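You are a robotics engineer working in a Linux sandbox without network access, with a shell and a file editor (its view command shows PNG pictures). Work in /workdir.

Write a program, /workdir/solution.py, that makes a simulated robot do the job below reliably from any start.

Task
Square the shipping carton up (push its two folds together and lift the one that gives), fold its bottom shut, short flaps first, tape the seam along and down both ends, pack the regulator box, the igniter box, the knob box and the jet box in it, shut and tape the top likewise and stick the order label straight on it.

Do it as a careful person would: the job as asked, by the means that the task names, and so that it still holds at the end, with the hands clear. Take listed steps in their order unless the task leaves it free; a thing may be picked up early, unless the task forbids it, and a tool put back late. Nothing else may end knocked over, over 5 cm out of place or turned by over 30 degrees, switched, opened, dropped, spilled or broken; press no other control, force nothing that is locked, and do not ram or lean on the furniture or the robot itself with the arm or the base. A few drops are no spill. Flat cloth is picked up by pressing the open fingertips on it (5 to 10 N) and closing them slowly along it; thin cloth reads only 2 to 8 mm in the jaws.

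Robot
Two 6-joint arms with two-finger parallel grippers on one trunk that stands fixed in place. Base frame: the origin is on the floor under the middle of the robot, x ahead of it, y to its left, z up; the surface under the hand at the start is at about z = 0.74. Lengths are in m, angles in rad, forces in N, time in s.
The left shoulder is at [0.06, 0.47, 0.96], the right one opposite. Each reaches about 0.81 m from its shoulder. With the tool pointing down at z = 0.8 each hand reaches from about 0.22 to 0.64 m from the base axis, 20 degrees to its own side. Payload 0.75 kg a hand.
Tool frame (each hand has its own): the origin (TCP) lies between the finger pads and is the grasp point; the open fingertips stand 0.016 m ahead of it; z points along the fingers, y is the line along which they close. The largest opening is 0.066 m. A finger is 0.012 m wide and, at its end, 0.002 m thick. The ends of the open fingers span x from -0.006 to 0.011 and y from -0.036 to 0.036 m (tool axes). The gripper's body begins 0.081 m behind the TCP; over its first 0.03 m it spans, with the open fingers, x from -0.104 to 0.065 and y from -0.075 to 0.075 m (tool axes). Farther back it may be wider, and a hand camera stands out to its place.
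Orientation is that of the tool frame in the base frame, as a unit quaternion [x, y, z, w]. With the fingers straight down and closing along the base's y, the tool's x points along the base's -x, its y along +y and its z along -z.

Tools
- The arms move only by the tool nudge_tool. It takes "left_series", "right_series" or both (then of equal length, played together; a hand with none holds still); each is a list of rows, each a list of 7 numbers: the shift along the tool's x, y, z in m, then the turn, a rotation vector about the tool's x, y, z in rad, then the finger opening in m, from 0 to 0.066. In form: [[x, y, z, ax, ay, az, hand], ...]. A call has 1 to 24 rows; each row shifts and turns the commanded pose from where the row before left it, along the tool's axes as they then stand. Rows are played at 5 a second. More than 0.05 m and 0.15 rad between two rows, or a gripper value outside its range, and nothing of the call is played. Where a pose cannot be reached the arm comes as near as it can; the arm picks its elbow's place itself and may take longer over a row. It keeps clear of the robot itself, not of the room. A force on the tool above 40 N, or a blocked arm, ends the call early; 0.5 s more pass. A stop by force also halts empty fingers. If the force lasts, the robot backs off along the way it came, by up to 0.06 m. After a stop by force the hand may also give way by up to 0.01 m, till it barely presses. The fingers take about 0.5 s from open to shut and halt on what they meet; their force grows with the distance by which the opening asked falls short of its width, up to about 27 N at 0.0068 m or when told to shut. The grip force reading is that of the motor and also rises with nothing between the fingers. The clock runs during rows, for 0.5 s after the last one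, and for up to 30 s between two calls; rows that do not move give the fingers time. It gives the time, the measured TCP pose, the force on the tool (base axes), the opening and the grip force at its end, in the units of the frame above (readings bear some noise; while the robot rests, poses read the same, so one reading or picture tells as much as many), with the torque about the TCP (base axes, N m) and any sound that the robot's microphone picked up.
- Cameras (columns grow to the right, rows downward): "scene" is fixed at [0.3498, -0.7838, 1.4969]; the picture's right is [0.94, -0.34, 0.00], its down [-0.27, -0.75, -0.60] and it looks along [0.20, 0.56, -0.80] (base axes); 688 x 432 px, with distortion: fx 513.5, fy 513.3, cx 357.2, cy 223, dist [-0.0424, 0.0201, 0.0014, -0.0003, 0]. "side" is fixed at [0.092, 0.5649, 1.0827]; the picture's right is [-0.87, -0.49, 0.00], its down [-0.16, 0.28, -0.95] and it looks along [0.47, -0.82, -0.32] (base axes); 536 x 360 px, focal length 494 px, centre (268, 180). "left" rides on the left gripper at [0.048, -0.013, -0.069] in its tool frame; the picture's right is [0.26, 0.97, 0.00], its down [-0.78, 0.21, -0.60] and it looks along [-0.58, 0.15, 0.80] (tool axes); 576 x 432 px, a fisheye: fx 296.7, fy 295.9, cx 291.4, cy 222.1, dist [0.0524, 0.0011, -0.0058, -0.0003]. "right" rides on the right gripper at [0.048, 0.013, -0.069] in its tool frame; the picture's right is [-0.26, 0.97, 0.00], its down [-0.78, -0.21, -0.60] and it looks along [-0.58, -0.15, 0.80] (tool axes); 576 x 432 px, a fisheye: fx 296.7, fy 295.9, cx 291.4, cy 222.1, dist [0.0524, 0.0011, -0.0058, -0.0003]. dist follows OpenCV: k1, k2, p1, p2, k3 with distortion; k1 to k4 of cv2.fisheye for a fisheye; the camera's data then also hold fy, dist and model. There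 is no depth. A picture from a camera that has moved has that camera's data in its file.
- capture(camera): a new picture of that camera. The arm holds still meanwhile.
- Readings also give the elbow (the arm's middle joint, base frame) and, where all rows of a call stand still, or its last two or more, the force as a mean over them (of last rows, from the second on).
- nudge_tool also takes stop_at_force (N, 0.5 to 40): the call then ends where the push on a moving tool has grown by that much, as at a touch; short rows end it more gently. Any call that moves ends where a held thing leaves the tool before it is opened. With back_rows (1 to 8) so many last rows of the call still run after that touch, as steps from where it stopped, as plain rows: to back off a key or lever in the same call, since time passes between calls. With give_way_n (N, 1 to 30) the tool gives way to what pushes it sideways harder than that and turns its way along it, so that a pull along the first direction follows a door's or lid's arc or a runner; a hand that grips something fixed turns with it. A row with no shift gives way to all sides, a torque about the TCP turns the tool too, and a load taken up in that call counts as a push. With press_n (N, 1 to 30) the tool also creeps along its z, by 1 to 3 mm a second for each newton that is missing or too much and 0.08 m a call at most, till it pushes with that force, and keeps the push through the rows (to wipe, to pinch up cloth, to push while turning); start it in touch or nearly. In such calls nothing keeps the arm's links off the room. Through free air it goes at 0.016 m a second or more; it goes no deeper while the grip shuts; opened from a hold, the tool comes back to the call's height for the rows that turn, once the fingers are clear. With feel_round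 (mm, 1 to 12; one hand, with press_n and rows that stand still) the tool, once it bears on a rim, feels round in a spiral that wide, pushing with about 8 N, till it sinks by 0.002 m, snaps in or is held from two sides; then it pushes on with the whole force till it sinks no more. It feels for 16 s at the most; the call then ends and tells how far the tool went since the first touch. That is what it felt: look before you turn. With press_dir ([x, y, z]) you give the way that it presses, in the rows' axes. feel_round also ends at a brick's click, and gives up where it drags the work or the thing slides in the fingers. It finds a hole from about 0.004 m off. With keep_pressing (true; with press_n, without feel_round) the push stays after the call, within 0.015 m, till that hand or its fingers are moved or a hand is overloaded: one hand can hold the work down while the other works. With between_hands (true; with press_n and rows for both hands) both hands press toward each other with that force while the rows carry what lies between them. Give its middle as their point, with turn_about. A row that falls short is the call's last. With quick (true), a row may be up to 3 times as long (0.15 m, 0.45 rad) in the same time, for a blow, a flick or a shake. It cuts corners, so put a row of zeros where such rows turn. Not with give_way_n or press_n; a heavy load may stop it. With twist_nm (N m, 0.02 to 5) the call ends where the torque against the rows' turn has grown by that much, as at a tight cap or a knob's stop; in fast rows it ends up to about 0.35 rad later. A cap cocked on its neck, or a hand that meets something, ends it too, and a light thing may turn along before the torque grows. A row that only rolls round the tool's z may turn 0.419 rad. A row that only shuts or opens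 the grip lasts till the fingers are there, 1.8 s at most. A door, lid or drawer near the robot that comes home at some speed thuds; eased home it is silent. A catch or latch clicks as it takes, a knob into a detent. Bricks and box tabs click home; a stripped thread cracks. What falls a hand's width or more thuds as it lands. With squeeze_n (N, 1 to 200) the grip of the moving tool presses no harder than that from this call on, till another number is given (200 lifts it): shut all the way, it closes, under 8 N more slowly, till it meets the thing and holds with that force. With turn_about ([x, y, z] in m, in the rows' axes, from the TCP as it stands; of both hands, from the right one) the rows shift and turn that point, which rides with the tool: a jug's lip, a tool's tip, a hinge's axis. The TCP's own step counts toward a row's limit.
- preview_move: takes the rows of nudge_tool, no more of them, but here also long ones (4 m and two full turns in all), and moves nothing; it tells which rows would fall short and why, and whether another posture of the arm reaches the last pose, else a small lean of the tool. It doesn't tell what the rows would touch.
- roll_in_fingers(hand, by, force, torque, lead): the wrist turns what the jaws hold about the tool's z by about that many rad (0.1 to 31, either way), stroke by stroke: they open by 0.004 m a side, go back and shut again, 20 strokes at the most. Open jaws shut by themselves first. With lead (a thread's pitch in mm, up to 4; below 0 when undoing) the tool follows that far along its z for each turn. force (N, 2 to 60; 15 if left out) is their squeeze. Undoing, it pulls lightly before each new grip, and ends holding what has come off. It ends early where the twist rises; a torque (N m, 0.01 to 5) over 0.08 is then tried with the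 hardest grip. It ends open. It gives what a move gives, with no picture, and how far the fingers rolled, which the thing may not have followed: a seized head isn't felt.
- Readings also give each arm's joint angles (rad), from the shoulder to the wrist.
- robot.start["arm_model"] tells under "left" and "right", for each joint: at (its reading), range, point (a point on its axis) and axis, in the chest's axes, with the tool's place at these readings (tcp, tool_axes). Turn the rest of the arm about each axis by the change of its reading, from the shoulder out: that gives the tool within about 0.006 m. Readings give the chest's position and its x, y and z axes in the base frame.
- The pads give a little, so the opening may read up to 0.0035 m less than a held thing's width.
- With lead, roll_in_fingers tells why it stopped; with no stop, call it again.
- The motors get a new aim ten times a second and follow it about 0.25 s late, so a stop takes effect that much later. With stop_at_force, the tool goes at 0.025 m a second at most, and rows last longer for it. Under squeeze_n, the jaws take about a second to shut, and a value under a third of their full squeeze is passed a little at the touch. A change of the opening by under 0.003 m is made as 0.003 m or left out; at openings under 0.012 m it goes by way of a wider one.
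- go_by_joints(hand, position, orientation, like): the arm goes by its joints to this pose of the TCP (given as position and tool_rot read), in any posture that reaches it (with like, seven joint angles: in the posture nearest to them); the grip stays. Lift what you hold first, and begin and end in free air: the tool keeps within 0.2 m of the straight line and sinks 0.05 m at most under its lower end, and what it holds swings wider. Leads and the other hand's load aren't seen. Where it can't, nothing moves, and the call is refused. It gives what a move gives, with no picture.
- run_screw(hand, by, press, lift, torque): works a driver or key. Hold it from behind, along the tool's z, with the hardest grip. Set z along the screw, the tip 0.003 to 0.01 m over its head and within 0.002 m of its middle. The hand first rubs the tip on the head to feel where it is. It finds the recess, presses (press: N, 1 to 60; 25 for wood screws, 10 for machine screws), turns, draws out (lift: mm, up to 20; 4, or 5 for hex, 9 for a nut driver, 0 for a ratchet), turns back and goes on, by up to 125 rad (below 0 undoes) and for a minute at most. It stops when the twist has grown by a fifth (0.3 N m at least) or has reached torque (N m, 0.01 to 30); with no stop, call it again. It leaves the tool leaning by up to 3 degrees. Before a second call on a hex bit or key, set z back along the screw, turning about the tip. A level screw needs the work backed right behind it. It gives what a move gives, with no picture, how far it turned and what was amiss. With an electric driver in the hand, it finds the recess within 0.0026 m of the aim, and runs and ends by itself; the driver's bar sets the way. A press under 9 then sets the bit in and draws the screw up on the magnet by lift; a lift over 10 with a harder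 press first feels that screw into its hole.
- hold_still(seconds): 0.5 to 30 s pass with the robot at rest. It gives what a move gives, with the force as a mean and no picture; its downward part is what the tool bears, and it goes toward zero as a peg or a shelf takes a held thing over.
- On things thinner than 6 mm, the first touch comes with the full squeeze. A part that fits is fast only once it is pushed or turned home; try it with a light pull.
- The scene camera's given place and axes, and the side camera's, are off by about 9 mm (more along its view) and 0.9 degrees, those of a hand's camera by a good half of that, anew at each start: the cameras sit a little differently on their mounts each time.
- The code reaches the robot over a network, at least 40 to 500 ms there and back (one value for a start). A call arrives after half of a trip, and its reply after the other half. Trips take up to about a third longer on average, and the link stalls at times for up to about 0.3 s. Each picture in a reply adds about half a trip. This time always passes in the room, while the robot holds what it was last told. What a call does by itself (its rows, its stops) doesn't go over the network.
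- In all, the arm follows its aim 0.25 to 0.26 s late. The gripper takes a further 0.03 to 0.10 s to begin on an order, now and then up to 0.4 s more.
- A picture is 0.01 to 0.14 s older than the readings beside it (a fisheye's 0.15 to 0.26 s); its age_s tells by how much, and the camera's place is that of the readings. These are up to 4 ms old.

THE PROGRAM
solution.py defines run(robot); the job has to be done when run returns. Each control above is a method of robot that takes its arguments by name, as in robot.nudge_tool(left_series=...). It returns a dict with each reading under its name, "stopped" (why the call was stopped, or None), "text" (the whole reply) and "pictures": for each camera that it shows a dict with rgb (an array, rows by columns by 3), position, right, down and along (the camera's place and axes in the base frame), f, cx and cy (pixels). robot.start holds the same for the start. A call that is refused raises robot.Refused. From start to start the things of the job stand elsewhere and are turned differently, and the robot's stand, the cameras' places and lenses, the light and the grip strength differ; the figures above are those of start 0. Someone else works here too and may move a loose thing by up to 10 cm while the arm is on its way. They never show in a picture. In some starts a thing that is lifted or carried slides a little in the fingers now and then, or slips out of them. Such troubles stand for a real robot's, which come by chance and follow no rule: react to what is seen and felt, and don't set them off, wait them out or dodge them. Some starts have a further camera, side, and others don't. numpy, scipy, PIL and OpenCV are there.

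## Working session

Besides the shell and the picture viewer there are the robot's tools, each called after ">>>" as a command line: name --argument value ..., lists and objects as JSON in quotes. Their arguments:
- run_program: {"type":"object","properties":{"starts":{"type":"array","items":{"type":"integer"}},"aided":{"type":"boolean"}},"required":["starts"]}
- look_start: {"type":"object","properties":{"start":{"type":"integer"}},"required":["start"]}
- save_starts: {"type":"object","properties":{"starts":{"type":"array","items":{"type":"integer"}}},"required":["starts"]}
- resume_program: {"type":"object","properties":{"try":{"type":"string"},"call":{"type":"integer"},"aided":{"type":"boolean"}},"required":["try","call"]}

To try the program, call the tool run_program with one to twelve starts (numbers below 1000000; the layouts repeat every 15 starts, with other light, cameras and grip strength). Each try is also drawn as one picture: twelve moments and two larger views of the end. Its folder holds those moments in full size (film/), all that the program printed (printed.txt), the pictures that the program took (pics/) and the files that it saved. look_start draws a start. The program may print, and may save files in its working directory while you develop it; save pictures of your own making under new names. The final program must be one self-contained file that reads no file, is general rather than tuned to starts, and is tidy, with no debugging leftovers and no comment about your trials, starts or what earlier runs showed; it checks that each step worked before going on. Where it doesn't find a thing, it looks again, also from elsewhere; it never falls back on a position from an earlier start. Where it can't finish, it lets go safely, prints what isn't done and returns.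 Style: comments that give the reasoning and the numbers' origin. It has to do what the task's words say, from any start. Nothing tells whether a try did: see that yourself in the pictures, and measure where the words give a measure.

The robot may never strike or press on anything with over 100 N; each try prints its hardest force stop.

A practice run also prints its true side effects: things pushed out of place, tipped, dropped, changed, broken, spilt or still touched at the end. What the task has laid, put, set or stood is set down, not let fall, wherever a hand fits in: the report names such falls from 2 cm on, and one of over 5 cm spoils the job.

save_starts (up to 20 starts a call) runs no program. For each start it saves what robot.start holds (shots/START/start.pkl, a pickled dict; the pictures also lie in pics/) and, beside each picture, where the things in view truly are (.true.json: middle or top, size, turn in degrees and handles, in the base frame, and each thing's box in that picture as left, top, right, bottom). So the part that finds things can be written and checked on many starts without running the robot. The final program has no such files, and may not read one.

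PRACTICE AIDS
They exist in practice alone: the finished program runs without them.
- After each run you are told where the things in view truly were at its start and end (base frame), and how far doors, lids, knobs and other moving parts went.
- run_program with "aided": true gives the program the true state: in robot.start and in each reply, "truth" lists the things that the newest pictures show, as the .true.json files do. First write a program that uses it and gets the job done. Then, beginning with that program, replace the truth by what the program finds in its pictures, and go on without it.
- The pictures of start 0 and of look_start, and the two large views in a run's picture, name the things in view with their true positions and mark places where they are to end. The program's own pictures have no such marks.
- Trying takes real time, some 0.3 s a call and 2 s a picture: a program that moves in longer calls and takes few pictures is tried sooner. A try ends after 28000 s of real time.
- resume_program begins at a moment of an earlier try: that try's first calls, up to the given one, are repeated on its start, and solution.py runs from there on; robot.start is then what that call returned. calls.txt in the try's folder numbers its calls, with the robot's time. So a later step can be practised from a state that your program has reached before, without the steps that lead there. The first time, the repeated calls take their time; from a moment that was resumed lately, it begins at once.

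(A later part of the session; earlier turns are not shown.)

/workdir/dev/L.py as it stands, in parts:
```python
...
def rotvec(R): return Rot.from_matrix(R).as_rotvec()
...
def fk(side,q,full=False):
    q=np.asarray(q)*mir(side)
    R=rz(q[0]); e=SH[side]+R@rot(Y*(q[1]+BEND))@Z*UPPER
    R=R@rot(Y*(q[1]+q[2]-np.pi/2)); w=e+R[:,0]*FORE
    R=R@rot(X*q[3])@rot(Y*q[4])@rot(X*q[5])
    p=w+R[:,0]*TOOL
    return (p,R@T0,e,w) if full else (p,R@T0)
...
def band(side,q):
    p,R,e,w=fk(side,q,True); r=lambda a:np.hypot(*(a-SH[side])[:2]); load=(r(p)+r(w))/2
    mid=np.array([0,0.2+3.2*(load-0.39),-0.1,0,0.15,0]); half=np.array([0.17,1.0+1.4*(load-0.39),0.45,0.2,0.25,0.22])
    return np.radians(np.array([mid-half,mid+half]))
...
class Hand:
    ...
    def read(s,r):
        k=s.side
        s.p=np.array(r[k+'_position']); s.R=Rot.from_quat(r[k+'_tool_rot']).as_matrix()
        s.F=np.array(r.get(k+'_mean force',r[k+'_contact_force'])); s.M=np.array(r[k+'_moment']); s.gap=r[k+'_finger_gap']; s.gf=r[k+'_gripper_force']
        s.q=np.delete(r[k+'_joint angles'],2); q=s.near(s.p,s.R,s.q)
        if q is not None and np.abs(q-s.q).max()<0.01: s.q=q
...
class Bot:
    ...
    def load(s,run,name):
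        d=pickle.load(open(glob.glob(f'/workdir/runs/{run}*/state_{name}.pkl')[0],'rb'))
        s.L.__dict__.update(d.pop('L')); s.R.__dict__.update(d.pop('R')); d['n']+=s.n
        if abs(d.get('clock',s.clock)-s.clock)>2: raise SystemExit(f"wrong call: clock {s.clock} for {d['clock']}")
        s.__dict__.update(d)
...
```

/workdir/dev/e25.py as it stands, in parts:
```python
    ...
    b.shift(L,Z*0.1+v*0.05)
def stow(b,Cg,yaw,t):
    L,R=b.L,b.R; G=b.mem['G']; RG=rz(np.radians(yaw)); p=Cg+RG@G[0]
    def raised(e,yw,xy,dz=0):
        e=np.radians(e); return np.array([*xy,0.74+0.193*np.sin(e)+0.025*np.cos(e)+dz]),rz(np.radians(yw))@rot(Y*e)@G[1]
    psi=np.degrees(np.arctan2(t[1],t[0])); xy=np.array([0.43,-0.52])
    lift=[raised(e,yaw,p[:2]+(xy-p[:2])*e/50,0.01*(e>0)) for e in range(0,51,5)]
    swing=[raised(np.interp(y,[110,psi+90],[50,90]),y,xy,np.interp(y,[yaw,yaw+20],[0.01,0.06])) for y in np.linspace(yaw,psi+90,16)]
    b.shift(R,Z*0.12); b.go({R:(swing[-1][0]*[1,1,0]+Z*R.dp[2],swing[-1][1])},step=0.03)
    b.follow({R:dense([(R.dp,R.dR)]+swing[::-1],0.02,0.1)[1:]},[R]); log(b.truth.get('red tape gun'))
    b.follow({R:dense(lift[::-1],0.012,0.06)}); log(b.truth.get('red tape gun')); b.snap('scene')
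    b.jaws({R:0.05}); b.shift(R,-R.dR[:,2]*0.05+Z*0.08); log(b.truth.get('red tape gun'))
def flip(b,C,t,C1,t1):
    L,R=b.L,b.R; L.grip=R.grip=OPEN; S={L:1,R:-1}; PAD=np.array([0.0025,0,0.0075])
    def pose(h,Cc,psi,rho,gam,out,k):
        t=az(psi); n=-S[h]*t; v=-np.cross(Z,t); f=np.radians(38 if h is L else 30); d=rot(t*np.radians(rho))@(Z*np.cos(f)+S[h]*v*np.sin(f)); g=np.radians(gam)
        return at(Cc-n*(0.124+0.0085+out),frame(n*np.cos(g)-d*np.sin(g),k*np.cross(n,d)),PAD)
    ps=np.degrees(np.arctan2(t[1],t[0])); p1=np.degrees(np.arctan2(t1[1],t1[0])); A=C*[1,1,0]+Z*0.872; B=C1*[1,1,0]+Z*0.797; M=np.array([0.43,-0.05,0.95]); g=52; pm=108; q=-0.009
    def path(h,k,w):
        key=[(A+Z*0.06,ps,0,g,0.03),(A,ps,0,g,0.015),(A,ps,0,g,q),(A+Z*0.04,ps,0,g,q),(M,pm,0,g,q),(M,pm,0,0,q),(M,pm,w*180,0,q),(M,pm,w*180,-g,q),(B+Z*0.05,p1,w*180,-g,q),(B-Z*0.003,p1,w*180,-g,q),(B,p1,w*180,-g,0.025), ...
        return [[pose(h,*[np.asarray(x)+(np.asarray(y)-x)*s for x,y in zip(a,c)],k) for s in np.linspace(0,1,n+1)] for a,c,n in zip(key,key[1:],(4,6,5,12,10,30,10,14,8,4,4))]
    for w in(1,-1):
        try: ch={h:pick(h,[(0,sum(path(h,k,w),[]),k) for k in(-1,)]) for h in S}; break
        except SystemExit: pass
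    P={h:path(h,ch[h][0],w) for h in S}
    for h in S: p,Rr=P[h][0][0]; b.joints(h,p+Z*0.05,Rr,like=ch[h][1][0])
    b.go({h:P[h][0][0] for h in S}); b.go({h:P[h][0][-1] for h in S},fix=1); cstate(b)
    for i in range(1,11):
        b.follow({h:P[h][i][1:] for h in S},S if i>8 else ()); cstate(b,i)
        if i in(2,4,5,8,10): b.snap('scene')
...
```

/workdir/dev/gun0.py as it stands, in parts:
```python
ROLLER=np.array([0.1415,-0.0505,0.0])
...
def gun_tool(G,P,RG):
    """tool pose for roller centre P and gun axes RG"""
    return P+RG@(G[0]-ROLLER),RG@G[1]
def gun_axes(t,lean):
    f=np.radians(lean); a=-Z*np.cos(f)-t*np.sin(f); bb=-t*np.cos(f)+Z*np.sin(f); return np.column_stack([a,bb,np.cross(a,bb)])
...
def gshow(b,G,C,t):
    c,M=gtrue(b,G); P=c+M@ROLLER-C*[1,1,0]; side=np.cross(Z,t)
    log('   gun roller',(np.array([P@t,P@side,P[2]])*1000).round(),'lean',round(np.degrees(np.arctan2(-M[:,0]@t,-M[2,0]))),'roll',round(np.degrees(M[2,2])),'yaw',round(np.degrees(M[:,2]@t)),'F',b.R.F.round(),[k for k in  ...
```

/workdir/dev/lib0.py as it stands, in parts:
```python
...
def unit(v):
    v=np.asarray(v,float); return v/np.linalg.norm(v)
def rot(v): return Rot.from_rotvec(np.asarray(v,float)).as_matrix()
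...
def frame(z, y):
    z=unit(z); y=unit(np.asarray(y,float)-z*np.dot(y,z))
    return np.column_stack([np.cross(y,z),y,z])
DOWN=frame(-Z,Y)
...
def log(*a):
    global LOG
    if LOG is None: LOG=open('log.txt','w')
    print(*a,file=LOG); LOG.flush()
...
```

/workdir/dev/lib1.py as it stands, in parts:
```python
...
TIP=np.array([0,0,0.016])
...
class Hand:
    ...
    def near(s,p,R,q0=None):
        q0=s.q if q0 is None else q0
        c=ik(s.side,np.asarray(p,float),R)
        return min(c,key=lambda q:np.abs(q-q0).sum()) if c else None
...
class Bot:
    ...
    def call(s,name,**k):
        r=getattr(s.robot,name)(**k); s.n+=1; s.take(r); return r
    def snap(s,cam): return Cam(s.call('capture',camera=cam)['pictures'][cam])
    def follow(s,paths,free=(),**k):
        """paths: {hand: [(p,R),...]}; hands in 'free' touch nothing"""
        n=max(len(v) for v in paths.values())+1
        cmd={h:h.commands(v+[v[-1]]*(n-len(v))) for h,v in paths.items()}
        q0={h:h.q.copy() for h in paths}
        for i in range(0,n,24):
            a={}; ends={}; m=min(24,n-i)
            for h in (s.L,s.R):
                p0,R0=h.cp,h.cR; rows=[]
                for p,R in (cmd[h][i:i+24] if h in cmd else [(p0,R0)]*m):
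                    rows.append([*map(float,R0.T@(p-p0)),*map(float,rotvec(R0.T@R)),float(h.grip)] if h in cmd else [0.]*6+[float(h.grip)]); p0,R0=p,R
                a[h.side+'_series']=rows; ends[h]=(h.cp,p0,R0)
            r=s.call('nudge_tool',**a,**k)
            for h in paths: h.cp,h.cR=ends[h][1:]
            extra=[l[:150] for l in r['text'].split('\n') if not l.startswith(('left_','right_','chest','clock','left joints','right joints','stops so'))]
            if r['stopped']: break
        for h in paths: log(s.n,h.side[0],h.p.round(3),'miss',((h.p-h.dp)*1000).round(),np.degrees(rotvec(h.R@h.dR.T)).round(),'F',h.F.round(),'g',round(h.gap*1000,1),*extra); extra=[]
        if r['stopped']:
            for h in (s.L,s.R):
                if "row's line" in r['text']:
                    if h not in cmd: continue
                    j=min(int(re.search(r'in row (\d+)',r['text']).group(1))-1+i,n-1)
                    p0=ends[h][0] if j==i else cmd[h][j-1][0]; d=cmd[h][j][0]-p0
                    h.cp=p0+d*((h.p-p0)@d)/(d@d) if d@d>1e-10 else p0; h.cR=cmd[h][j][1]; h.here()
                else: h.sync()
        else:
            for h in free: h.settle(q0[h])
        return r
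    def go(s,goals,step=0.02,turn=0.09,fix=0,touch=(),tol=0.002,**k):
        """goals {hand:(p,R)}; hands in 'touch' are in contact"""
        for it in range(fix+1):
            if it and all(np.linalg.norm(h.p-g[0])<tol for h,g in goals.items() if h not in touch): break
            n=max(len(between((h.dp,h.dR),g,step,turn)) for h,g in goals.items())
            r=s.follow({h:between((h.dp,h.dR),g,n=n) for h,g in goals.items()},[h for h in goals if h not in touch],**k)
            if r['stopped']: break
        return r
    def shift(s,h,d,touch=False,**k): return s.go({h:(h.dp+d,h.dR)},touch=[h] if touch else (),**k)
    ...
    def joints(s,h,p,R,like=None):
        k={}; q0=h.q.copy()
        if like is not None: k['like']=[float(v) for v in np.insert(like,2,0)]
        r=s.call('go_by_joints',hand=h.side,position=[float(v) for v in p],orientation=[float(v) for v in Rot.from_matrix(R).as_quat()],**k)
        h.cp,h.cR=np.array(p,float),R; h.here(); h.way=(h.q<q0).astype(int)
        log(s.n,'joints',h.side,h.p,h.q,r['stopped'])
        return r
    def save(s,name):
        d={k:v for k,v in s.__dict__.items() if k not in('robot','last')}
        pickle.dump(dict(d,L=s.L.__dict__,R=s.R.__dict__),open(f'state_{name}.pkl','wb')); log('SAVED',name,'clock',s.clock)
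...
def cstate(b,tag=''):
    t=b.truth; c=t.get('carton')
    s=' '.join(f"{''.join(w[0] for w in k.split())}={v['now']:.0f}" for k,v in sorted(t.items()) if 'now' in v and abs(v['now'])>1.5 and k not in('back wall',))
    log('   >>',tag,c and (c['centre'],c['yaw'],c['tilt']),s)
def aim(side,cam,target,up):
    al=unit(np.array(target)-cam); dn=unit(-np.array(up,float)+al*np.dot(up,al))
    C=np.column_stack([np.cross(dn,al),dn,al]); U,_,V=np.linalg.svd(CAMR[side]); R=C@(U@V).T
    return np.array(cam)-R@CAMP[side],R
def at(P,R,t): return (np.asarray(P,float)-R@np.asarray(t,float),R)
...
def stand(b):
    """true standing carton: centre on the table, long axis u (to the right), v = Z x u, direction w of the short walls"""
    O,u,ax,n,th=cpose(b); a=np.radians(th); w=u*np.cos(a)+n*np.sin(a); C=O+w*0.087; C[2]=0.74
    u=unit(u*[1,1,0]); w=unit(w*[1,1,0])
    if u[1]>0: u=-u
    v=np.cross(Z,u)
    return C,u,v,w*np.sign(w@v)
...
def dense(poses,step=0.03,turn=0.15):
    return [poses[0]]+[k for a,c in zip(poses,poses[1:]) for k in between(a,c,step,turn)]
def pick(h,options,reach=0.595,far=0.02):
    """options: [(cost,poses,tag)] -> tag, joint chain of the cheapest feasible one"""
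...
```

View /tmp/m.png

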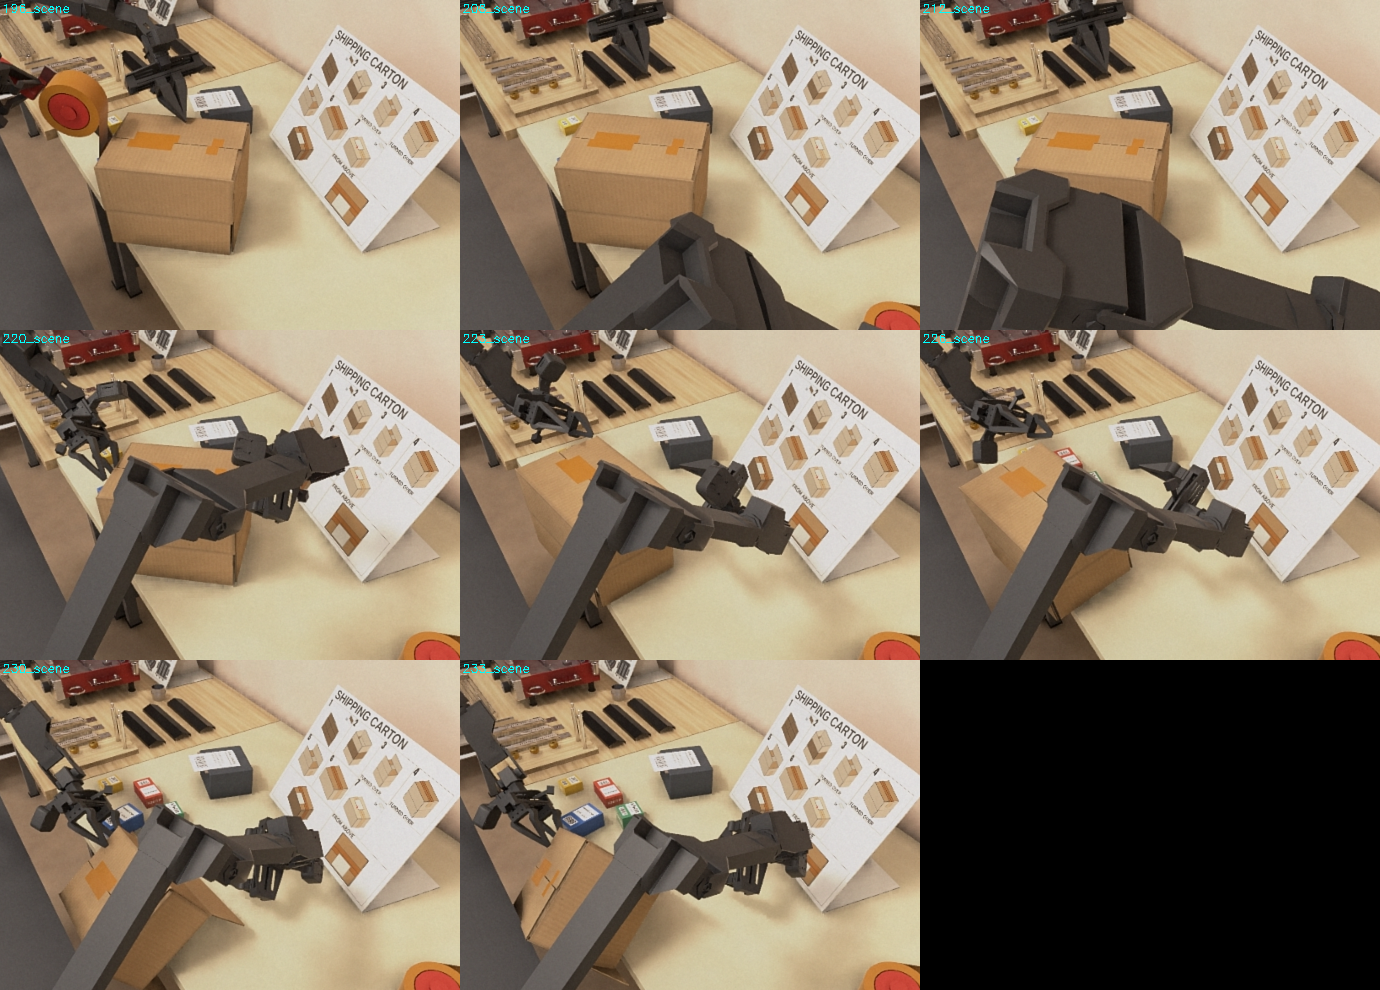

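```bash
cd /workdir/dev; cat > e27.py <<'E'
def run(robot):
    b=Bot(robot); rec=[]; rng=np.random.default_rng(1)
    base={h:(h.p.copy(),h.R.copy()) for h in(b.L,b.R)}
    for i in range(36):
        g={}
        for h in base:
            s=1 if h is b.L else -1
            g[h]=(np.array([rng.uniform(0.3,0.55),s*rng.uniform(0.15,0.4),rng.uniform(1.0,1.1)]),rot(rng.uniform(-0.45,0.45,3))@DOWN) if i%3==0 else (h.dp+rng.uniform(-0.02,0.02,3),rot(rng.uniform(-0.1,0.1,3))@h.dR)
        r=b.go(g,touch=list(g),step=0.03,turn=0.12)
        r=b.call('hold_still',seconds=0.6)
        if i==0: log(r['text'])
        for h in base: rec.append((h.side,h.q.copy(),h.near(h.cp,h.cR),h.F.copy(),h.M.copy(),h.way.copy(),r['stopped']))
    pickle.dump(rec,open('rec.pkl','wb'))
E
./mk lib0.py cam0.py lib1.py e27.py; cat e9.py
```

```text
def run(robot):
    b=Bot(robot); L,R=b.L,b.R; L.grip=0; R.grip=0.05
    O,u,v,n,th=cpose(b); log(O,u,v,n,th); a=np.radians(th); w=u*np.cos(a)+n*np.sin(a)
    b.shift(L,-u*0.02+Z*0.12); b.shift(L,-u*0.15+Z*0.1); b.shift(R,Z*0.14+u*0.05)
    P=O+w*0.168-v*0.118; C=O+w*0.084; best=None
    pit=np.radians(22)
    for yaw in (25,35,15):
      for s in (1,-1):
        k=np.radians(yaw); R0=frame(v*np.cos(k)-u*np.sin(k),s*n)
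        def pose(f,lift=0.03):
            M=rot(-u*np.radians(f)); c=C.copy(); c[:2]+=(np.array([0.41,-0.12])-C[:2])*f/90
            low=min((M@(q-C))[2] for q in (O+v*0.136,O-v*0.136,O+v*0.136+w*0.168))
            c[2]=0.742-low+lift*np.sin(np.radians(2*f))
            return c+M@(P-C),rot(-u*max(pit,np.radians(f)))@R0
        path=[pose(f) for f in np.arange(0,90.1,3)]; R1=path[0][1]
        pre=[(P-R1[:,2]*0.05+Z*0.1,R1),(P-R1[:,2]*0.05,R1)]
        ch=chain('right',pre+path); log(yaw,s,R0[:,0],[(c[0].round(1),c[-1].round(1)) for c in ch])
        if ch and best is None: best=(ch[0],pre,path)
    ch,pre,path=best
    b.joints(R,*pre[0],like=ch[0]); b.go({R:pre[1]},fix=1); b.go({R:path[0]},step=0.01,fix=1); cstate(b); b.jaws({R:0.015}); R.grip=0; b.snap('scene')
    for i in range(0,30,6):
        b.follow({R:path[i+1:i+7]}); cstate(b)
        if i==12: b.snap('scene')
    b.snap('scene'); b.save('a'); b.jaws({R:0.03}); cstate(b); b.go({R:(R.dp-R.dR[:,2]*0.07,R.dR)}); b.snap('scene'); cstate(b); log(cpose(b)); b.save('b')
```

>>> run_program --starts '[8]'

```text
start 8: the program ran to its end; ended at 95 s after 72 calls; force stops 0; side effects: none; picture: runs/045_start8/film.png
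truly, at the start (base frame, m): shipping carton middle [0.439, -0.166, 0.742], turned -84.0 degrees; regulator box middle [0.401, 0.112, 0.759], turned -75.0 degrees; shipping carton inside top [0.395, -0.171, 0.828], turned -84.0 degrees; igniter box middle [0.501, 0.209, 0.755], turned 177.0 degrees; knob box middle [0.501, 0.091, 0.759], turned -97.0 degrees; jet box middle [0.434, 0.291, 0.753], turned -87.0 degrees; order label middle [0.668, 0.168, 0.815], turned -108.0 degrees; shipping carton left wall middle [0.436, -0.132, 0.749], turned to 2.0 degrees (shut 90.0, open 0.0); shipping carton left bottom flap middle [0.346, -0.14, 0.749], turned to 0.0 degrees (shut 90.0, open 0.0); shipping carton front bottom flap middle [0.346, -0.176, 0.742], turned to 0.0 degrees (shut 90.0, open 0.0); shipping carton left top flap middle [0.525, -0.123, 0.749], turned to 0.0 degrees (shut 90.0, open 0.0); shipping carton back wall middle [0.456, -0.336, 0.752], turned to 178.0 degrees (shut 90.0, open 0.0); shipping carton front top flap middle [0.532, -0.157, 0.742], turned to 0.0 degrees (shut 90.0, open 0.0); shipping carton back bottom flap middle [0.363, -0.345, 0.752], turned to 0.0 degrees (shut 90.0, open 0.0); shipping carton right wall middle [0.459, -0.371, 0.745], turned to 2.0 degrees (shut 90.0, open 0.0); shipping carton right bottom flap middle [0.37, -0.379, 0.745], turned to -0.0 degrees (shut 90.0, open 0.0)
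truly, at the end (base frame, m): shipping carton middle [0.439, -0.166, 0.742], turned -84.0 degrees; regulator box middle [0.401, 0.112, 0.759], turned -75.0 degrees; shipping carton inside top [0.395, -0.171, 0.828], turned -84.0 degrees; igniter box middle [0.501, 0.209, 0.755], turned 177.0 degrees; knob box middle [0.501, 0.091, 0.759], turned -97.0 degrees; jet box middle [0.434, 0.291, 0.753], turned -87.0 degrees; order label middle [0.668, 0.168, 0.815], turned -108.0 degrees; shipping carton back bottom flap middle [0.363, -0.345, 0.752], turned to 0.0 degrees (shut 90.0, open 0.0); shipping carton back wall middle [0.456, -0.336, 0.752], turned to 178.0 degrees (shut 90.0, open 0.0); shipping carton front bottom flap middle [0.346, -0.176, 0.742], turned to 0.0 degrees (shut 90.0, open 0.0); shipping carton left bottom flap middle [0.346, -0.14, 0.749], turned to 0.0 degrees (shut 90.0, open 0.0); shipping carton left wall middle [0.436, -0.132, 0.749], turned to 2.0 degrees (shut 90.0, open 0.0); label feeder middle [0.692, 0.16, 0.777], turned -108.0 degrees; shipping carton right bottom flap middle [0.37, -0.379, 0.745], turned to -0.0 degrees (shut 90.0, open 0.0); shipping carton right wall middle [0.459, -0.371, 0.745], turned to 2.0 degrees (shut 90.0, open 0.0); rack post middle [0.539, 0.443, 0.806], turned -90.0 degrees
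truly, parts that move: shipping carton left wall turns from 90 (shut) to 0 (open) degrees: 2 at the start, 2 to 2 on the way, 2 at the end; shipping carton left bottom flap turns from 90 (shut) to 0 (open) degrees: 0 at the start, 0 to 0 on the way, 0 at the end; shipping carton front bottom flap turns from 90 (shut) to 0 (open) degrees: 0 at the start, 0 to 0 on the way, 0 at the end; shipping carton left top flap turns from 90 (shut) to 0 (open) degrees: 0 at the start, 0 to 0 on the way, 0 at the end; shipping carton back wall turns from 90 (shut) to 0 (open) degrees: 178 at the start, 178 to 178 on the way, 178 at the end; shipping carton front top flap turns from 90 (shut) to 0 (open) degrees: 0 at the start, 0 to 0 on the way, 0 at the end; shipping carton back bottom flap turns from 90 (shut) to 0 (open) degrees: 0 at the start, 0 to 0 on the way, 0 at the end; shipping carton right wall turns from 90 (shut) to 0 (open) degrees: 2 at the start, 2 to 2 on the way, 2 at the end
```

```bash
cd /workdir/dev; cat > /tmp/a.py <<'E'
import sys; sys.path.insert(0,'/workdir/dev')
from L import *
rec=pickle.load(open('/workdir/runs/045_start8/rec.pkl','rb'))
def jac(s,q):
    p,R=fk(s,q); J=np.zeros((6,6))
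    for j in range(6):
        d=np.zeros(6); d[j]=1e-5; p1,R1=fk(s,q+d); J[:3,j]=(p1-p)/1e-5; J[3:,j]=rotvec(R1@R.T)/1e-5
    return J
import matplotlib; matplotlib.use('Agg'); import matplotlib.pyplot as plt
fig,ax=plt.subplots(2,6,figsize=(16,5))
for i,s in enumerate(('left','right')):
    D=np.array([np.r_[q-qc,jac(s,q).T@np.r_[F,M],w,band(s,q).mean(0)] for sd,q,qc,F,M,w,_ in rec if sd==s and qc is not None])
    for j in range(6):
        x=D[:,j]; y=D[:,6+j]; k=np.polyfit(x,y,1); ax[i,j].scatter(np.degrees(x),y,c=D[:,12+j],s=8,cmap='bwr'); ax[i,j].set_title(f'{s} {j} K={k[0]:.1f} r={np.std(y-np.polyval(k,x)):.2f}',fontsize=8)
plt.tight_layout(); plt.savefig('/tmp/m.png',dpi=80)
E
python3 /tmp/a.py; head -30 ../runs/045_start8/log.txt | cut -c1-150 | grep -v '^[0-9]' | head -24
```

```text
UNREACHABLE right [ 0.5069 -0.2523  1.055 ]
clock: 3.4
left_position: [0.4089, 0.3338, 1.0163]
left_tool_rot: [0.03, 0.985, 0.158, 0.063]
left_contact_force: [5.7, -4.6, 1.9]
left_mean force: [5.62, -4.38, 1.3]
left_moment: [0.02, 0.13, 0.11]
left_finger_gap: 0.0661
left_gripper_force: 0.0
left_joint angles: [0.55, 0.077, 0.0, 1.662, -0.34, 1.461, 0.538]
left_elbow: [0.1301, 0.4271, 1.2551]
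right_position: [0.479, -0.2382, 1.0371]
right_tool_rot: [-0.013, 0.984, -0.156, -0.083]
right_contact_force: [-7.1, -4.7, -2.1]
right_mean force: [-8.05, -5.2, -3.21]
right_moment: [0.08, -0.09, 0.04]
right_finger_gap: 0.0661
right_gripper_force: 0.1
right_joint angles: [0.578, 0.773, 0.0, 0.489, -0.211, 2.182, 0.454]
right_elbow: [0.271, -0.332, 1.1331]
chest position: [0.0001, -0.0002, 0.9601]
chest axes: [[1.0, 0.0, 0.0], [0.0, 1.0, 0.0], [0.0, 0.0, 1.0]]
UNREACHABLE right [ 0.4951 -0.2618  1.065 ]
UNREACHABLE right [ 0.4957 -0.2772  1.0699]Traceback (most recent call last):
  File "/tmp/a.py", line 9, in <module>
    import matplotlib; matplotlib.use('Agg'); import matplotlib.pyplot as plt
    ^^^^^^^^^^^^^^^^^
ModuleNotFoundError: No module named 'matplotlib'
```

View /tmp/m.png

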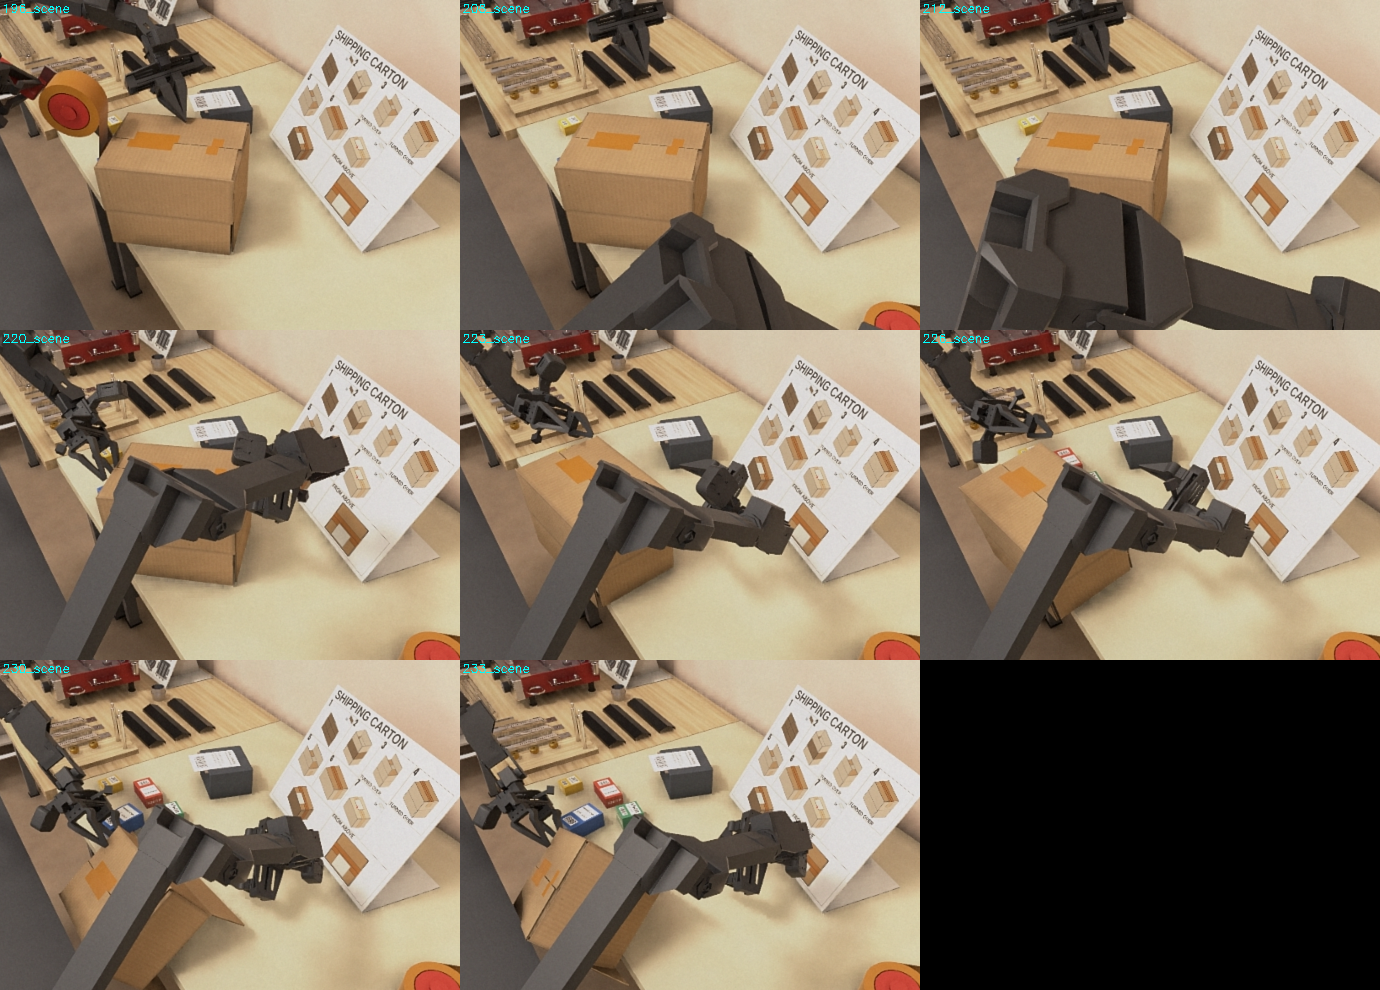

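```bash
cd /workdir/dev; python3 - <<'E'
s=open('/tmp/a.py').read(); s=s[:s.index('import matplotlib')]
s+='''
for i,s in enumerate(('left','right')):
    D=np.array([np.r_[q-qc,jac(s,q).T@np.r_[F,M],w,band(s,q).mean(0),q] for sd,q,qc,F,M,w,_ in rec if sd==s and qc is not None])
    for j in range(6):
        x=D[:,j]; y=D[:,6+j]; w=D[:,12+j]; m=np.abs(x-np.median(x))<0.06; x,y,w=x[m],y[m],w[m]; mid=D[m,18+j]
        A=np.c_[y,np.ones(len(y)),mid if j==1 else 0*y]; k=np.linalg.lstsq(A,x,rcond=None)[0]
        print(s,j,len(x),'K %.0f off %.2f %.2f res %.2f deg'%(1/k[0],np.degrees(k[1]),k[2],np.degrees(np.std(x-A@k))),'tau up/down %.2f %.2f sd %.2f %.2f'%(np.median(y[w==0]),np.median(y[w==1]),y[w==0].std(),y[w==1].std()),'e %.2f %.2f sd %.2f'%(np.degrees(np.median(x[w==0])),np.degrees(np.median(x[w==1])),np.degrees(x[w==0].std())))
'''
open('/tmp/a.py','w').write(s)
E
python3 /tmp/a.py
```

```text
left 0 33 K -289 off 5.37 0.00 res 1.39 deg tau up/down -0.18 0.23 sd 0.53 0.50 e 4.70 5.34 sd 1.44
left 1 28 K -56 off 1.73 0.93 res 1.41 deg tau up/down 0.45 -0.00 sd 0.46 0.23 e 0.87 2.51 sd 1.55
left 2 21 K -594 off -3.38 0.00 res 1.44 deg tau up/down -1.82 1.75 sd 0.39 1.06 e -3.52 -2.95 sd 1.08
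left 3 28 K 79 off 4.09 0.00 res 1.62 deg tau up/down 0.04 -0.02 sd 0.17 0.11 e 4.46 3.98 sd 1.58
left 4 25 K 535 off 1.80 0.00 res 2.06 deg tau up/down 0.20 -0.99 sd 1.33 0.77 e 2.09 1.49 sd 1.79
left 5 26 K 11 off 5.57 0.00 res 1.70 deg tau up/down -0.01 0.01 sd 0.03 0.03 e 5.15 5.95 sd 1.90
right 0 25 K 61 off 3.29 0.00 res 1.70 deg tau up/down -0.16 0.16 sd 0.29 0.27 e 3.32 3.41 sd 1.52
right 1 18 K 47 off -7.22 0.12 res 1.64 deg tau up/down 0.25 -0.05 sd 0.32 0.34 e -6.80 -7.66 sd 1.87
right 2 19 K 195 off 20.77 0.00 res 1.60 deg tau up/down -1.58 1.68 sd 1.13 0.48 e 19.78 21.81 sd 1.59
right 3 12 K -6 off 3.72 0.00 res 1.70 deg tau up/down -0.04 0.01 sd 0.09 0.08 e 3.90 3.21 sd 1.40
right 4 10 K 133 off -22.59 0.00 res 1.58 deg tau up/down 0.95 -0.93 sd 0.92 0.85 e -22.31 -21.99 sd 1.47
right 5 9 K 6 off 2.32 0.00 res 1.39 deg tau up/down -0.00 0.01 sd 0.03 0.02 e 2.56 1.97 sd 1.06
```

```bash
cd /workdir/dev; python3 - <<'E'
s=open('/tmp/a.py').read(); s=s[:s.index('for i,s in enum')]
s+='''
np.set_printoptions(precision=2)
for sd,q,qc,F,M,w,_ in rec[:44]:
    if sd=='left' and qc is not None: print(np.degrees(q-qc),jac(sd,q).T@np.r_[F,M],w)
'''
open('/tmp/b.py','w').write(s)
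E
python3 /tmp/b.py; grep -c 'reach' ../runs/045_start8/log.txt;  grep 'reach' ../runs/045_start8/log.txt | head -3 | cut -c1-250
```

```text
[ 6.09  2.52 -4.11  6.21  4.31  4.45] [ 0.65  0.04 -1.94  0.05 -1.25  0.06] [1 1 0 1 1 1]
[ 6.63  2.14 -3.77  6.22  4.39  4.59] [ 0.58  0.01 -1.83 -0.08 -1.12 -0.02] [1 1 0 1 1 0]
[ 6.75 -0.04 -2.    5.54  4.1   4.65] [-0.15  0.34  1.75  0.22  1.14 -0.04] [1 0 1 0 1 0]
[ 7.2   1.72 -2.81  4.46 -1.89  7.28] [-0.52  0.06 -1.64  0.15 -1.02  0.  ] [0 1 0 0 1 0]
[ 7.73  1.94 -3.11  3.98 -1.85  8.08] [-0.51 -0.1  -1.57  0.06 -0.82 -0.04] [0 1 0 1 1 0]
[ 6.87  1.15 -3.67  4.25 -1.43  7.52] [ 0.19  0.22  1.48 -0.24  0.8  -0.06] [0 0 1 1 0 0]
[ 4.02 -0.74  0.58  4.98 -2.12  4.86] [ 1.1   0.71  2.25 -0.23  1.85  0.01] [1 0 1 0 0 0]
[ 3.64 -0.42 -0.02  4.67 -2.35  5.43] [ 1.23  1.02  2.36 -0.3   2.14  0.01] [0 0 1 0 0 0]
[ 3.48  2.27 -1.78  5.39 -1.51  5.97] [-1.23 -0.48 -2.34  0.15 -2.47 -0.03] [0 1 0 1 0 1]
[ 4.15  3.22 -4.54  3.17  1.49  5.94] [-0.83 -0.49 -2.56  0.09 -1.95  0.03] [0 1 0 1 1 1]
[ 4.41  2.71 -3.27  2.89  0.46  6.38] [-0.34 -0.41 -2.4   0.13 -1.91 -0.01] [1 1 0 0 0 1]
[ 4.09  1.13 -3.63  3.57  1.47  6.  ] [ 0.42  0.57  1.67 -0.02  1.34 -0.  ] [1 0 1 1 0 0]
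[ 4.73  2.66 -4.39  6.25  2.99  5.09] [ 0.2  -0.01 -2.   -0.01 -1.62 -0.01] [0 1 0 1 0 1]
[ 4.93  2.74 -4.91  6.49  3.23  4.32] [ 0.08 -0.05 -1.81 -0.1  -1.41 -0.01] [0 1 0 1 0 0]
[ 5.65  2.5  -3.87  5.95  2.83  5.65] [ 0.26  0.07 -1.82 -0.08 -1.47  0.01] [1 1 0 0 0 1]
[ 4.5   2.75 -8.33  5.35  6.1   1.86] [-0.63  0.48  1.88  0.22  1.43  0.01] [0 0 1 1 1 0]
[ 5.04  4.07 -7.72  5.74  5.39  2.29] [ 0.86 -0.01 -2.04 -0.1  -1.46 -0.02] [1 1 0 1 1 0]
[ 5.03  1.65 -6.08  5.09  5.23  3.45] [-0.31  0.43  1.91  0.23  1.38  0.03] [1 0 1 0 1 1]
[  3.78   6.4  -10.95   3.47   4.01   3.79] [-0.18  1.28  0.9   0.04 -0.17  0.01] [0 1 1 0 0 0]
[  3.48   4.89 -12.54   3.98   4.87   2.63] [-0.22  0.12  0.98  0.04  0.56 -0.06] [0 0 0 1 0 0]
[  3.36   6.81 -13.04   3.67   4.88   2.48] [ 0.37 -0.13 -2.01 -0.17 -1.29 -0.03] [0 1 0 1 1 0]
[ 7.93  0.61 -2.82  1.28  1.68  9.56] [ 0.15 -0.32 -0.64  0.01 -0.2  -0.02] [1 0 1 0 1 1]
3
1 l [0.409 0.333 1.017] miss [-19. -55.   2.] [-5.  3.  1.] F [ 5. -4.  1.] g 66.1 right hand out of reach, approached as far as the arm can: row 8 (row 8: joint 5 at its end (1 is at the shoulder); short by 0.008 m and 0.017 rad)
31 l [0.469 0.208 1.032] miss [-18. -52.  11.] [-5.  3.  1.] F [-4.  5. -2.] g 66.1 right hand out of reach, approached as far as the arm can: row 5 (row 5: the arm is stretched; short by 0.015 m and 0.105 rad)
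61 l [0.435 0.114 1.102] miss [-74. -49.  19.] [-23. -23. -16.] F [-3.  2. -1.] g 66.1 left hand out of reach, approached as far as the arm can: row 5 (row 5: the arm is stretched; short by 0.003 m and 0.035 rad)
```

```bash
cd /workdir/dev; python3 - <<'E'
s=open('lib1.py').read()
s=s.replace("            if r['stopped']: break\n        for h in paths: log","            if 'out of reach' in r['text']: r['stopped']=r['stopped'] or 'short'\n            if r['stopped']: break\n        for h in paths: log")
s=s.replace("    def go(s,goals","""    def press(s,h,path,force,way,lead=3):
        d=path[len(path)//2][1].T@way
        r=s.follow({h:[(h.dp,h.dR)]*lead+path},press_n=force,press_dir=[float(v) for v in d])
        k=way*((h.p-h.dp)@way); h.cp=h.cp+k; h.dp=h.dp+k
        return r
    def go(s,goals""")
open('lib1.py','w').write(s)
s=open('e25.py').read()
a=s.index('def stow'); c=s.index('def flip')
open('stow0.py','w').write(s[a:c])
E
cat > e28.py <<'E'
def stroke(b,C,t,zt,fw=4,ft=8):
    L,R=b.L,b.R; G=b.mem['G']; v=-np.cross(Z,t); O=C*[1,1,0]+Z*zt
    def now():
        RG=R.dR@G[1].T; P=R.dp-RG@(G[0]-ROLLER)-O; return P@t,P[2]
    def path(*pts): return dense([(R.dp,R.dR)]+[gun_tool(G,O+t*s+Z*z,gun_axes(t,f)) for s,z,f in pts],0.006,0.05)[1:]
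    def mv(*pts): b.follow({R:path(*pts)}); gshow(b,G,C,t); cstate(b,pts[-1])
    def pr(F,way,*pts,lead=3): b.press(R,path(*pts),F,way,lead); gshow(b,G,C,t); cstate(b,np.round(now(),3))
    b.shift(L,-Z*0.008,touch=True)
    mv((-0.15,-0.055,-20),(-0.136,-0.055,-20)); pr(fw,t,(-0.136,-0.055,-20),lead=6); s0=now()[0]
    pr(fw,t,(s0,-0.002,-20)); s0=now()[0]; mv((s0+0.003,0.012,-20),(s0+0.018,0.014,-20)); s0=now()[0]
    pr(ft,-Z,(s0,0.014,-20),lead=6); z0=now()[1]; pr(ft,-Z,(-0.07,z0,-8)); b.snap('left')
    b.shift(L,Z*0.06); L.grip=0
    def side(dz,e=0.0): 
        d=unit(t*np.cos(0.9)+v*np.sin(0.9)); be=np.radians(50); return at(C*[1,1,0]+v*0.062+t*e+Z*(zt+dz),frame(-Z*np.cos(be)-d*np.sin(be),np.cross(Z,d)*np.sign(L.R[:,1]@np.cross(Z,d))),TIP)
    b.go({L:side(0.02)},fix=1); b.go({L:side(-0.024)},touch=[L],step=0.006)
    pr(ft,-Z,(0.02,now()[1],20)); pr(ft,-Z,(0.121,now()[1],50)); z0=now()[1]
    mv((0.139,z0,52),(0.139,z0-0.016,52)); pr(fw,-t,(0.139,z0-0.016,52),lead=6); pr(fw,-t,(now()[0],z0-0.067,52))
    mv((0.145,-0.057,40),(0.17,-0.06,20))
    b.shift(L,Z*0.1+v*0.05)
def peek(b,h,cam,tg):
    p,Rr=aim(h.side,np.array(cam),tg,Z)
    _,ch=pick(h,[(0,[(p,Rr)],0)],reach=0.603); b.joints(h,p,Rr,like=ch[0]); b.snap(h.side)
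def run(robot):
    b=Bot(robot); b.load('040','b'); L,R=b.L,b.R
    C,u,v,w=stand(b); t=-u
    stroke(b,C,t,0.929); b.save('a'); stow(b,np.array([0.61,-0.595,0.769]),18,t); b.save('b')
    peek(b,L,C+t*0.22+Z*0.36,C+t*0.1+Z*0.16); peek(b,R,C-t*0.2-v*0.2+Z*0.3,C-t*0.12+Z*0.16)
E
./mk lib0.py cam0.py lib1.py gun0.py stow0.py e28.py
```

```text
(no output)
```

>>> resume_program --try "040_start8" --call 139 --aided true

```text
start 8: the program ran to its end; ended at 357 s after 34 calls; force stops 0; side effects: none; picture: runs/046_start8/film.png
truly, at the start (base frame, m): shipping carton middle [0.439, -0.166, 0.742], turned -84.0 degrees; regulator box middle [0.401, 0.112, 0.759], turned -75.0 degrees; shipping carton inside top [0.395, -0.171, 0.828], turned -84.0 degrees; igniter box middle [0.501, 0.209, 0.755], turned 177.0 degrees; knob box middle [0.501, 0.091, 0.759], turned -97.0 degrees; jet box middle [0.434, 0.291, 0.753], turned -87.0 degrees; order label middle [0.668, 0.168, 0.815], turned -108.0 degrees; shipping carton left wall middle [0.436, -0.132, 0.749], turned to 2.0 degrees (shut 90.0, open 0.0); shipping carton left bottom flap middle [0.346, -0.14, 0.749], turned to 0.0 degrees (shut 90.0, open 0.0); shipping carton front bottom flap middle [0.346, -0.176, 0.742], turned to 0.0 degrees (shut 90.0, open 0.0); shipping carton left top flap middle [0.525, -0.123, 0.749], turned to 0.0 degrees (shut 90.0, open 0.0); shipping carton back wall middle [0.456, -0.336, 0.752], turned to 178.0 degrees (shut 90.0, open 0.0); shipping carton front top flap middle [0.532, -0.157, 0.742], turned to 0.0 degrees (shut 90.0, open 0.0); shipping carton back bottom flap middle [0.363, -0.345, 0.752], turned to 0.0 degrees (shut 90.0,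 open 0.0); shipping carton right wall middle [0.459, -0.371, 0.745], turned to 2.0 degrees (shut 90.0, open 0.0); shipping carton right bottom flap middle [0.37, -0.379, 0.745], turned to -0.0 degrees (shut 90.0, open 0.0)
truly, at the end (base frame, m): shipping carton middle [0.382, -0.156, 0.876], turned -39.0 degrees; regulator box middle [0.395, 0.129, 0.759], turned -79.0 degrees; shipping carton inside top [0.436, -0.088, 0.921], turned -39.0 degrees; igniter box middle [0.501, 0.209, 0.755], turned 177.0 degrees; knob box middle [0.501, 0.091, 0.759], turned -97.0 degrees; jet box middle [0.434, 0.291, 0.753], turned -87.0 degrees; order label middle [0.668, 0.168, 0.815], turned -108.0 degrees; shipping carton left bottom flap middle [0.376, -0.041, 0.923], turned to 90.0 degrees (shut 90.0, open 0.0); shipping carton left wall middle [0.343, -0.013, 0.876], turned to 88.5 degrees (shut 90.0, open 0.0); shipping carton right bottom flap middle [0.5, -0.138, 0.923], turned to 90.0 degrees (shut 90.0, open 0.0); shipping carton right wall middle [0.533, -0.165, 0.876], turned to 88.5 degrees (shut 90.0, open 0.0); shipping carton front bottom flap middle [0.409, -0.122, 0.927], turned to 90.2 degrees (shut 90.0, open 0.0); shipping carton back bottom flap middle [0.467, -0.056, 0.927], turned to 90.2 degrees (shut 90.0, open 0.0); shipping carton left top flap middle [0.344, -0.013, 0.787], turned to 1.0 degrees (shut 90.0, open 0.0); shipping carton back wall middle [0.494, -0.023, 0.876], turned to 91.5 degrees (shut 90.0, open 0.0); shipping carton right top flap middle [0.533, -0.165, 0.787], turned to 0.4 degrees (shut 90.0, open 0.0)
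truly, parts that move: shipping carton left wall turns from 90 (shut) to 0 (open) degrees: 2 at the start, 2 to 88.5 on the way, 88.5 at the end; shipping carton left bottom flap turns from 90 (shut) to 0 (open) degrees: 0 at the start, 0 to 90 on the way, 90 at the end; shipping carton front bottom flap turns from 90 (shut) to 0 (open) degrees: 0 at the start, 0 to 90.3 on the way, 90.2 at the end; shipping carton left top flap turns from 90 (shut) to 0 (open) degrees: 0 at the start, 0 to 1 on the way, 1 at the end; shipping carton back wall turns from 90 (shut) to 0 (open) degrees: 178 at the start, 91.5 to 178 on the way, 91.5 at the end; shipping carton front top flap turns from 90 (shut) to 0 (open) degrees: 0 at the start, 0 to 0 on the way, 0 at the end; shipping carton back bottom flap turns from 90 (shut) to 0 (open) degrees: 0 at the start, 0 to 90.2 on the way, 90.2 at the end; shipping carton right wall turns from 90 (shut) to 0 (open) degrees: 2 at the start, 2 to 88.5 on the way, 88.5 at the end
```

```bash
cd /workdir; dev/lg '^[^{]' 190 | sed 's/bbf.*//' | head -50; dev/pm 2 0.9 'left|right' 2
```

```text
112 l [0.465 -0.112 0.945] miss [2 -4 30] [-3 -2 0] F [2 -5 16] g 65.4
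113 r [0.616 -0.232 1.036] miss [-1 1 1] [0 0 0] F [10 1 -5] g 21.7
 gun roller [-136 0 876] lean -20 roll 0 yaw 0 F [10 1 -5] [] []
 >> (-0.136, -0.055, -20) ([0.379, -0.15, 0.876], -40.0, 90) 
114 r [0.608 -0.229 1.038] miss [-10 3 3] [-1 -2 0] F [12 0 -4] g 21.7
 gun roller [-133 -1 874] lean -17 roll -1 yaw 0 F [12 0 -4] [] []
 >> [-0.126 -0.055] ([0.379, -0.15, 0.876], -40.0, 90) 
115 r [0.591 -0.218 1.089] miss [-19 8 1] [-2 -3 0] F [5 -3 -8] g 22.8 heard: rip, rip
 gun roller [-133 2 916] lean -11 roll -1 yaw 0 F [5 -3 -8] [] ['heard: rip, rip']
 >> [-0.106 -0.002] ([0.379, -0.15, 0.876], -40.0, 90) 
116 r [0.568 -0.193 1.111] miss [-13 8 6] [0 -1 0] F [6 1 -4] g 22.0 heard: rip
 gun roller [-78 -3 946] lean -18 roll -1 yaw 1 F [6 1 -4] [] ['heard: rip']
 >> (np.float64(-0.08826962597555135), 0.014, -20) ([0.376, -0.146, 0.876], -40.0, 90) 
117 r [0.567 -0.192 1.1] miss [-14 10 -4] [2 0 -1] F [8 2 1] g 21.7 heard: rip
 gun roller [-68 -7 941] lean -21 roll -2 yaw 2 F [8 2 1] [] ['heard: rip']
 >> [-0.088 0.01] ([0.376, -0.146, 0.876], -40.0, 90) 
118 r [0.527 -0.16 1.116] miss [-13 6 -1] [2 -2 -1] F [7 0 7] g 22.0
 gun roller [-52 -7 941] lean -9 roll -3 yaw 1 F [7 0 7] [] []
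 >> [-0.07 0.009] ([0.375, -0.147, 0.876], -40.0, 90) 
120 l [0.465 -0.107 0.986] miss [2 1 10] [0 0 0] F [-1 0 -3] g 65.7
121 l [0.48 -0.026 0.958] miss [1 1 -1] [0 0 0] F [-8 5 0] g 0.0
122 l [0.479 -0.026 0.958] miss [0 0 -1] [0 0 0] F [-8 6 0] g 0.0
123 l [0.482 -0.032 0.943] miss [3 -5 28] [-3 -1 1] F [6 -4 18] g 0.0 heard: rip
125 r [0.393 -0.04 1.119] miss [-10 9 -5] [0 -3 0] F [0 -4 6] g 21.7 heard: rip
 gun roller [27 -5 941] lean 22 roll -1 yaw 0 F [0 -4 6] [] ['heard: rip']
 >> [0.02 0.005] ([0.375, -0.147, 0.876], -40.0, 90) 
127 r [0.254 0.084 1.056] miss [-5 10 -22] [-2 -4 1] F [0 -9 4] g 22.8 heard: rip, rip
 gun roller [114 -1 940] lean 59 roll 0 yaw 2 F [0 -9 4] [] ['heard: rip, rip']
 >> [0.121 -0.017] ([0.374, -0.148, 0.876], -40.0, 90) 
128 r [0.232 0.099 1.019] miss [-9 10 -17] [0 -1 -1] F [1 1 -2] g 21.7
 gun roller [159 0 885] lean 51 roll -1 yaw 2 F [1 1 -2] [] []
 >> (0.139, np.float64(-0.03344783092411628), 52) ([0.374, -0.148, 0.876], -40.0, 90) 
129 r [0.243 0.089 0.993] miss [2 1 -43] [-1 0 0] F [-1 6 -4] g 22.0
 gun roller [143 3 860] lean 52 roll 1 yaw 1 F [-1 6 -4] [] []
 >> [0.138 -0.033] ([0.374, -0.148, 0.876], -40.0, 90) 
130 r [0.249 0.082 0.971] miss [7 -6 -14] [2 0 0] F [-4 3 -2] g 22.0 heard: snap
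 gun roller [142 -2 829] lean 48 roll -1 yaw 1 F [-4 3 -2] [] ['heard: snap']
 >> [0.129 -0.084] ([0.376, -0.15, 0.876], -39.0, 90) 
131 r [0.294 0.045 1.039] miss [5 -3 -15] [0 -1 0] F [0 9 -3] g 22.0
 gun roller [171 -2 860] lean 18 roll 0 yaw 1 F [0 9 -3] [] []
 >> (0.17, -0.06, 20) ([0.381, -0.154, 0.876], -39.0, 90) 
132 l [0.524 0.01 1.031] miss [13 -1 16] [0 0 0] F [-11 7 -3] g 0.0
SAVED a 046_start8 call 160
133 r [0.296 0.044 1.154] miss [7 -4 -19] [-1 -1 -1] F [-1 -7 -7] g 22.0
134 r [0.436 -0.526 1.15] miss [7 -6 -5] [2 0 0] F [-3 5 -7] g 22.0
137 r [0.436 -0.52 0.909] miss [6 0 -5] [1 0 0] F [1 0 0] g 22.0
138 r [0.576 -0.622 0.767] miss [1 1 2] [0 0 0] F [-4 3 1] g 22.0
140 jaws ('r', 49.8, 0.2)
141 r [0.549 -0.632 0.89] miss [0 0 3] [1 0 0] F [1 0 -4] g 49.8
SAVED b 046_start8 call 169
(1036, 388)
```

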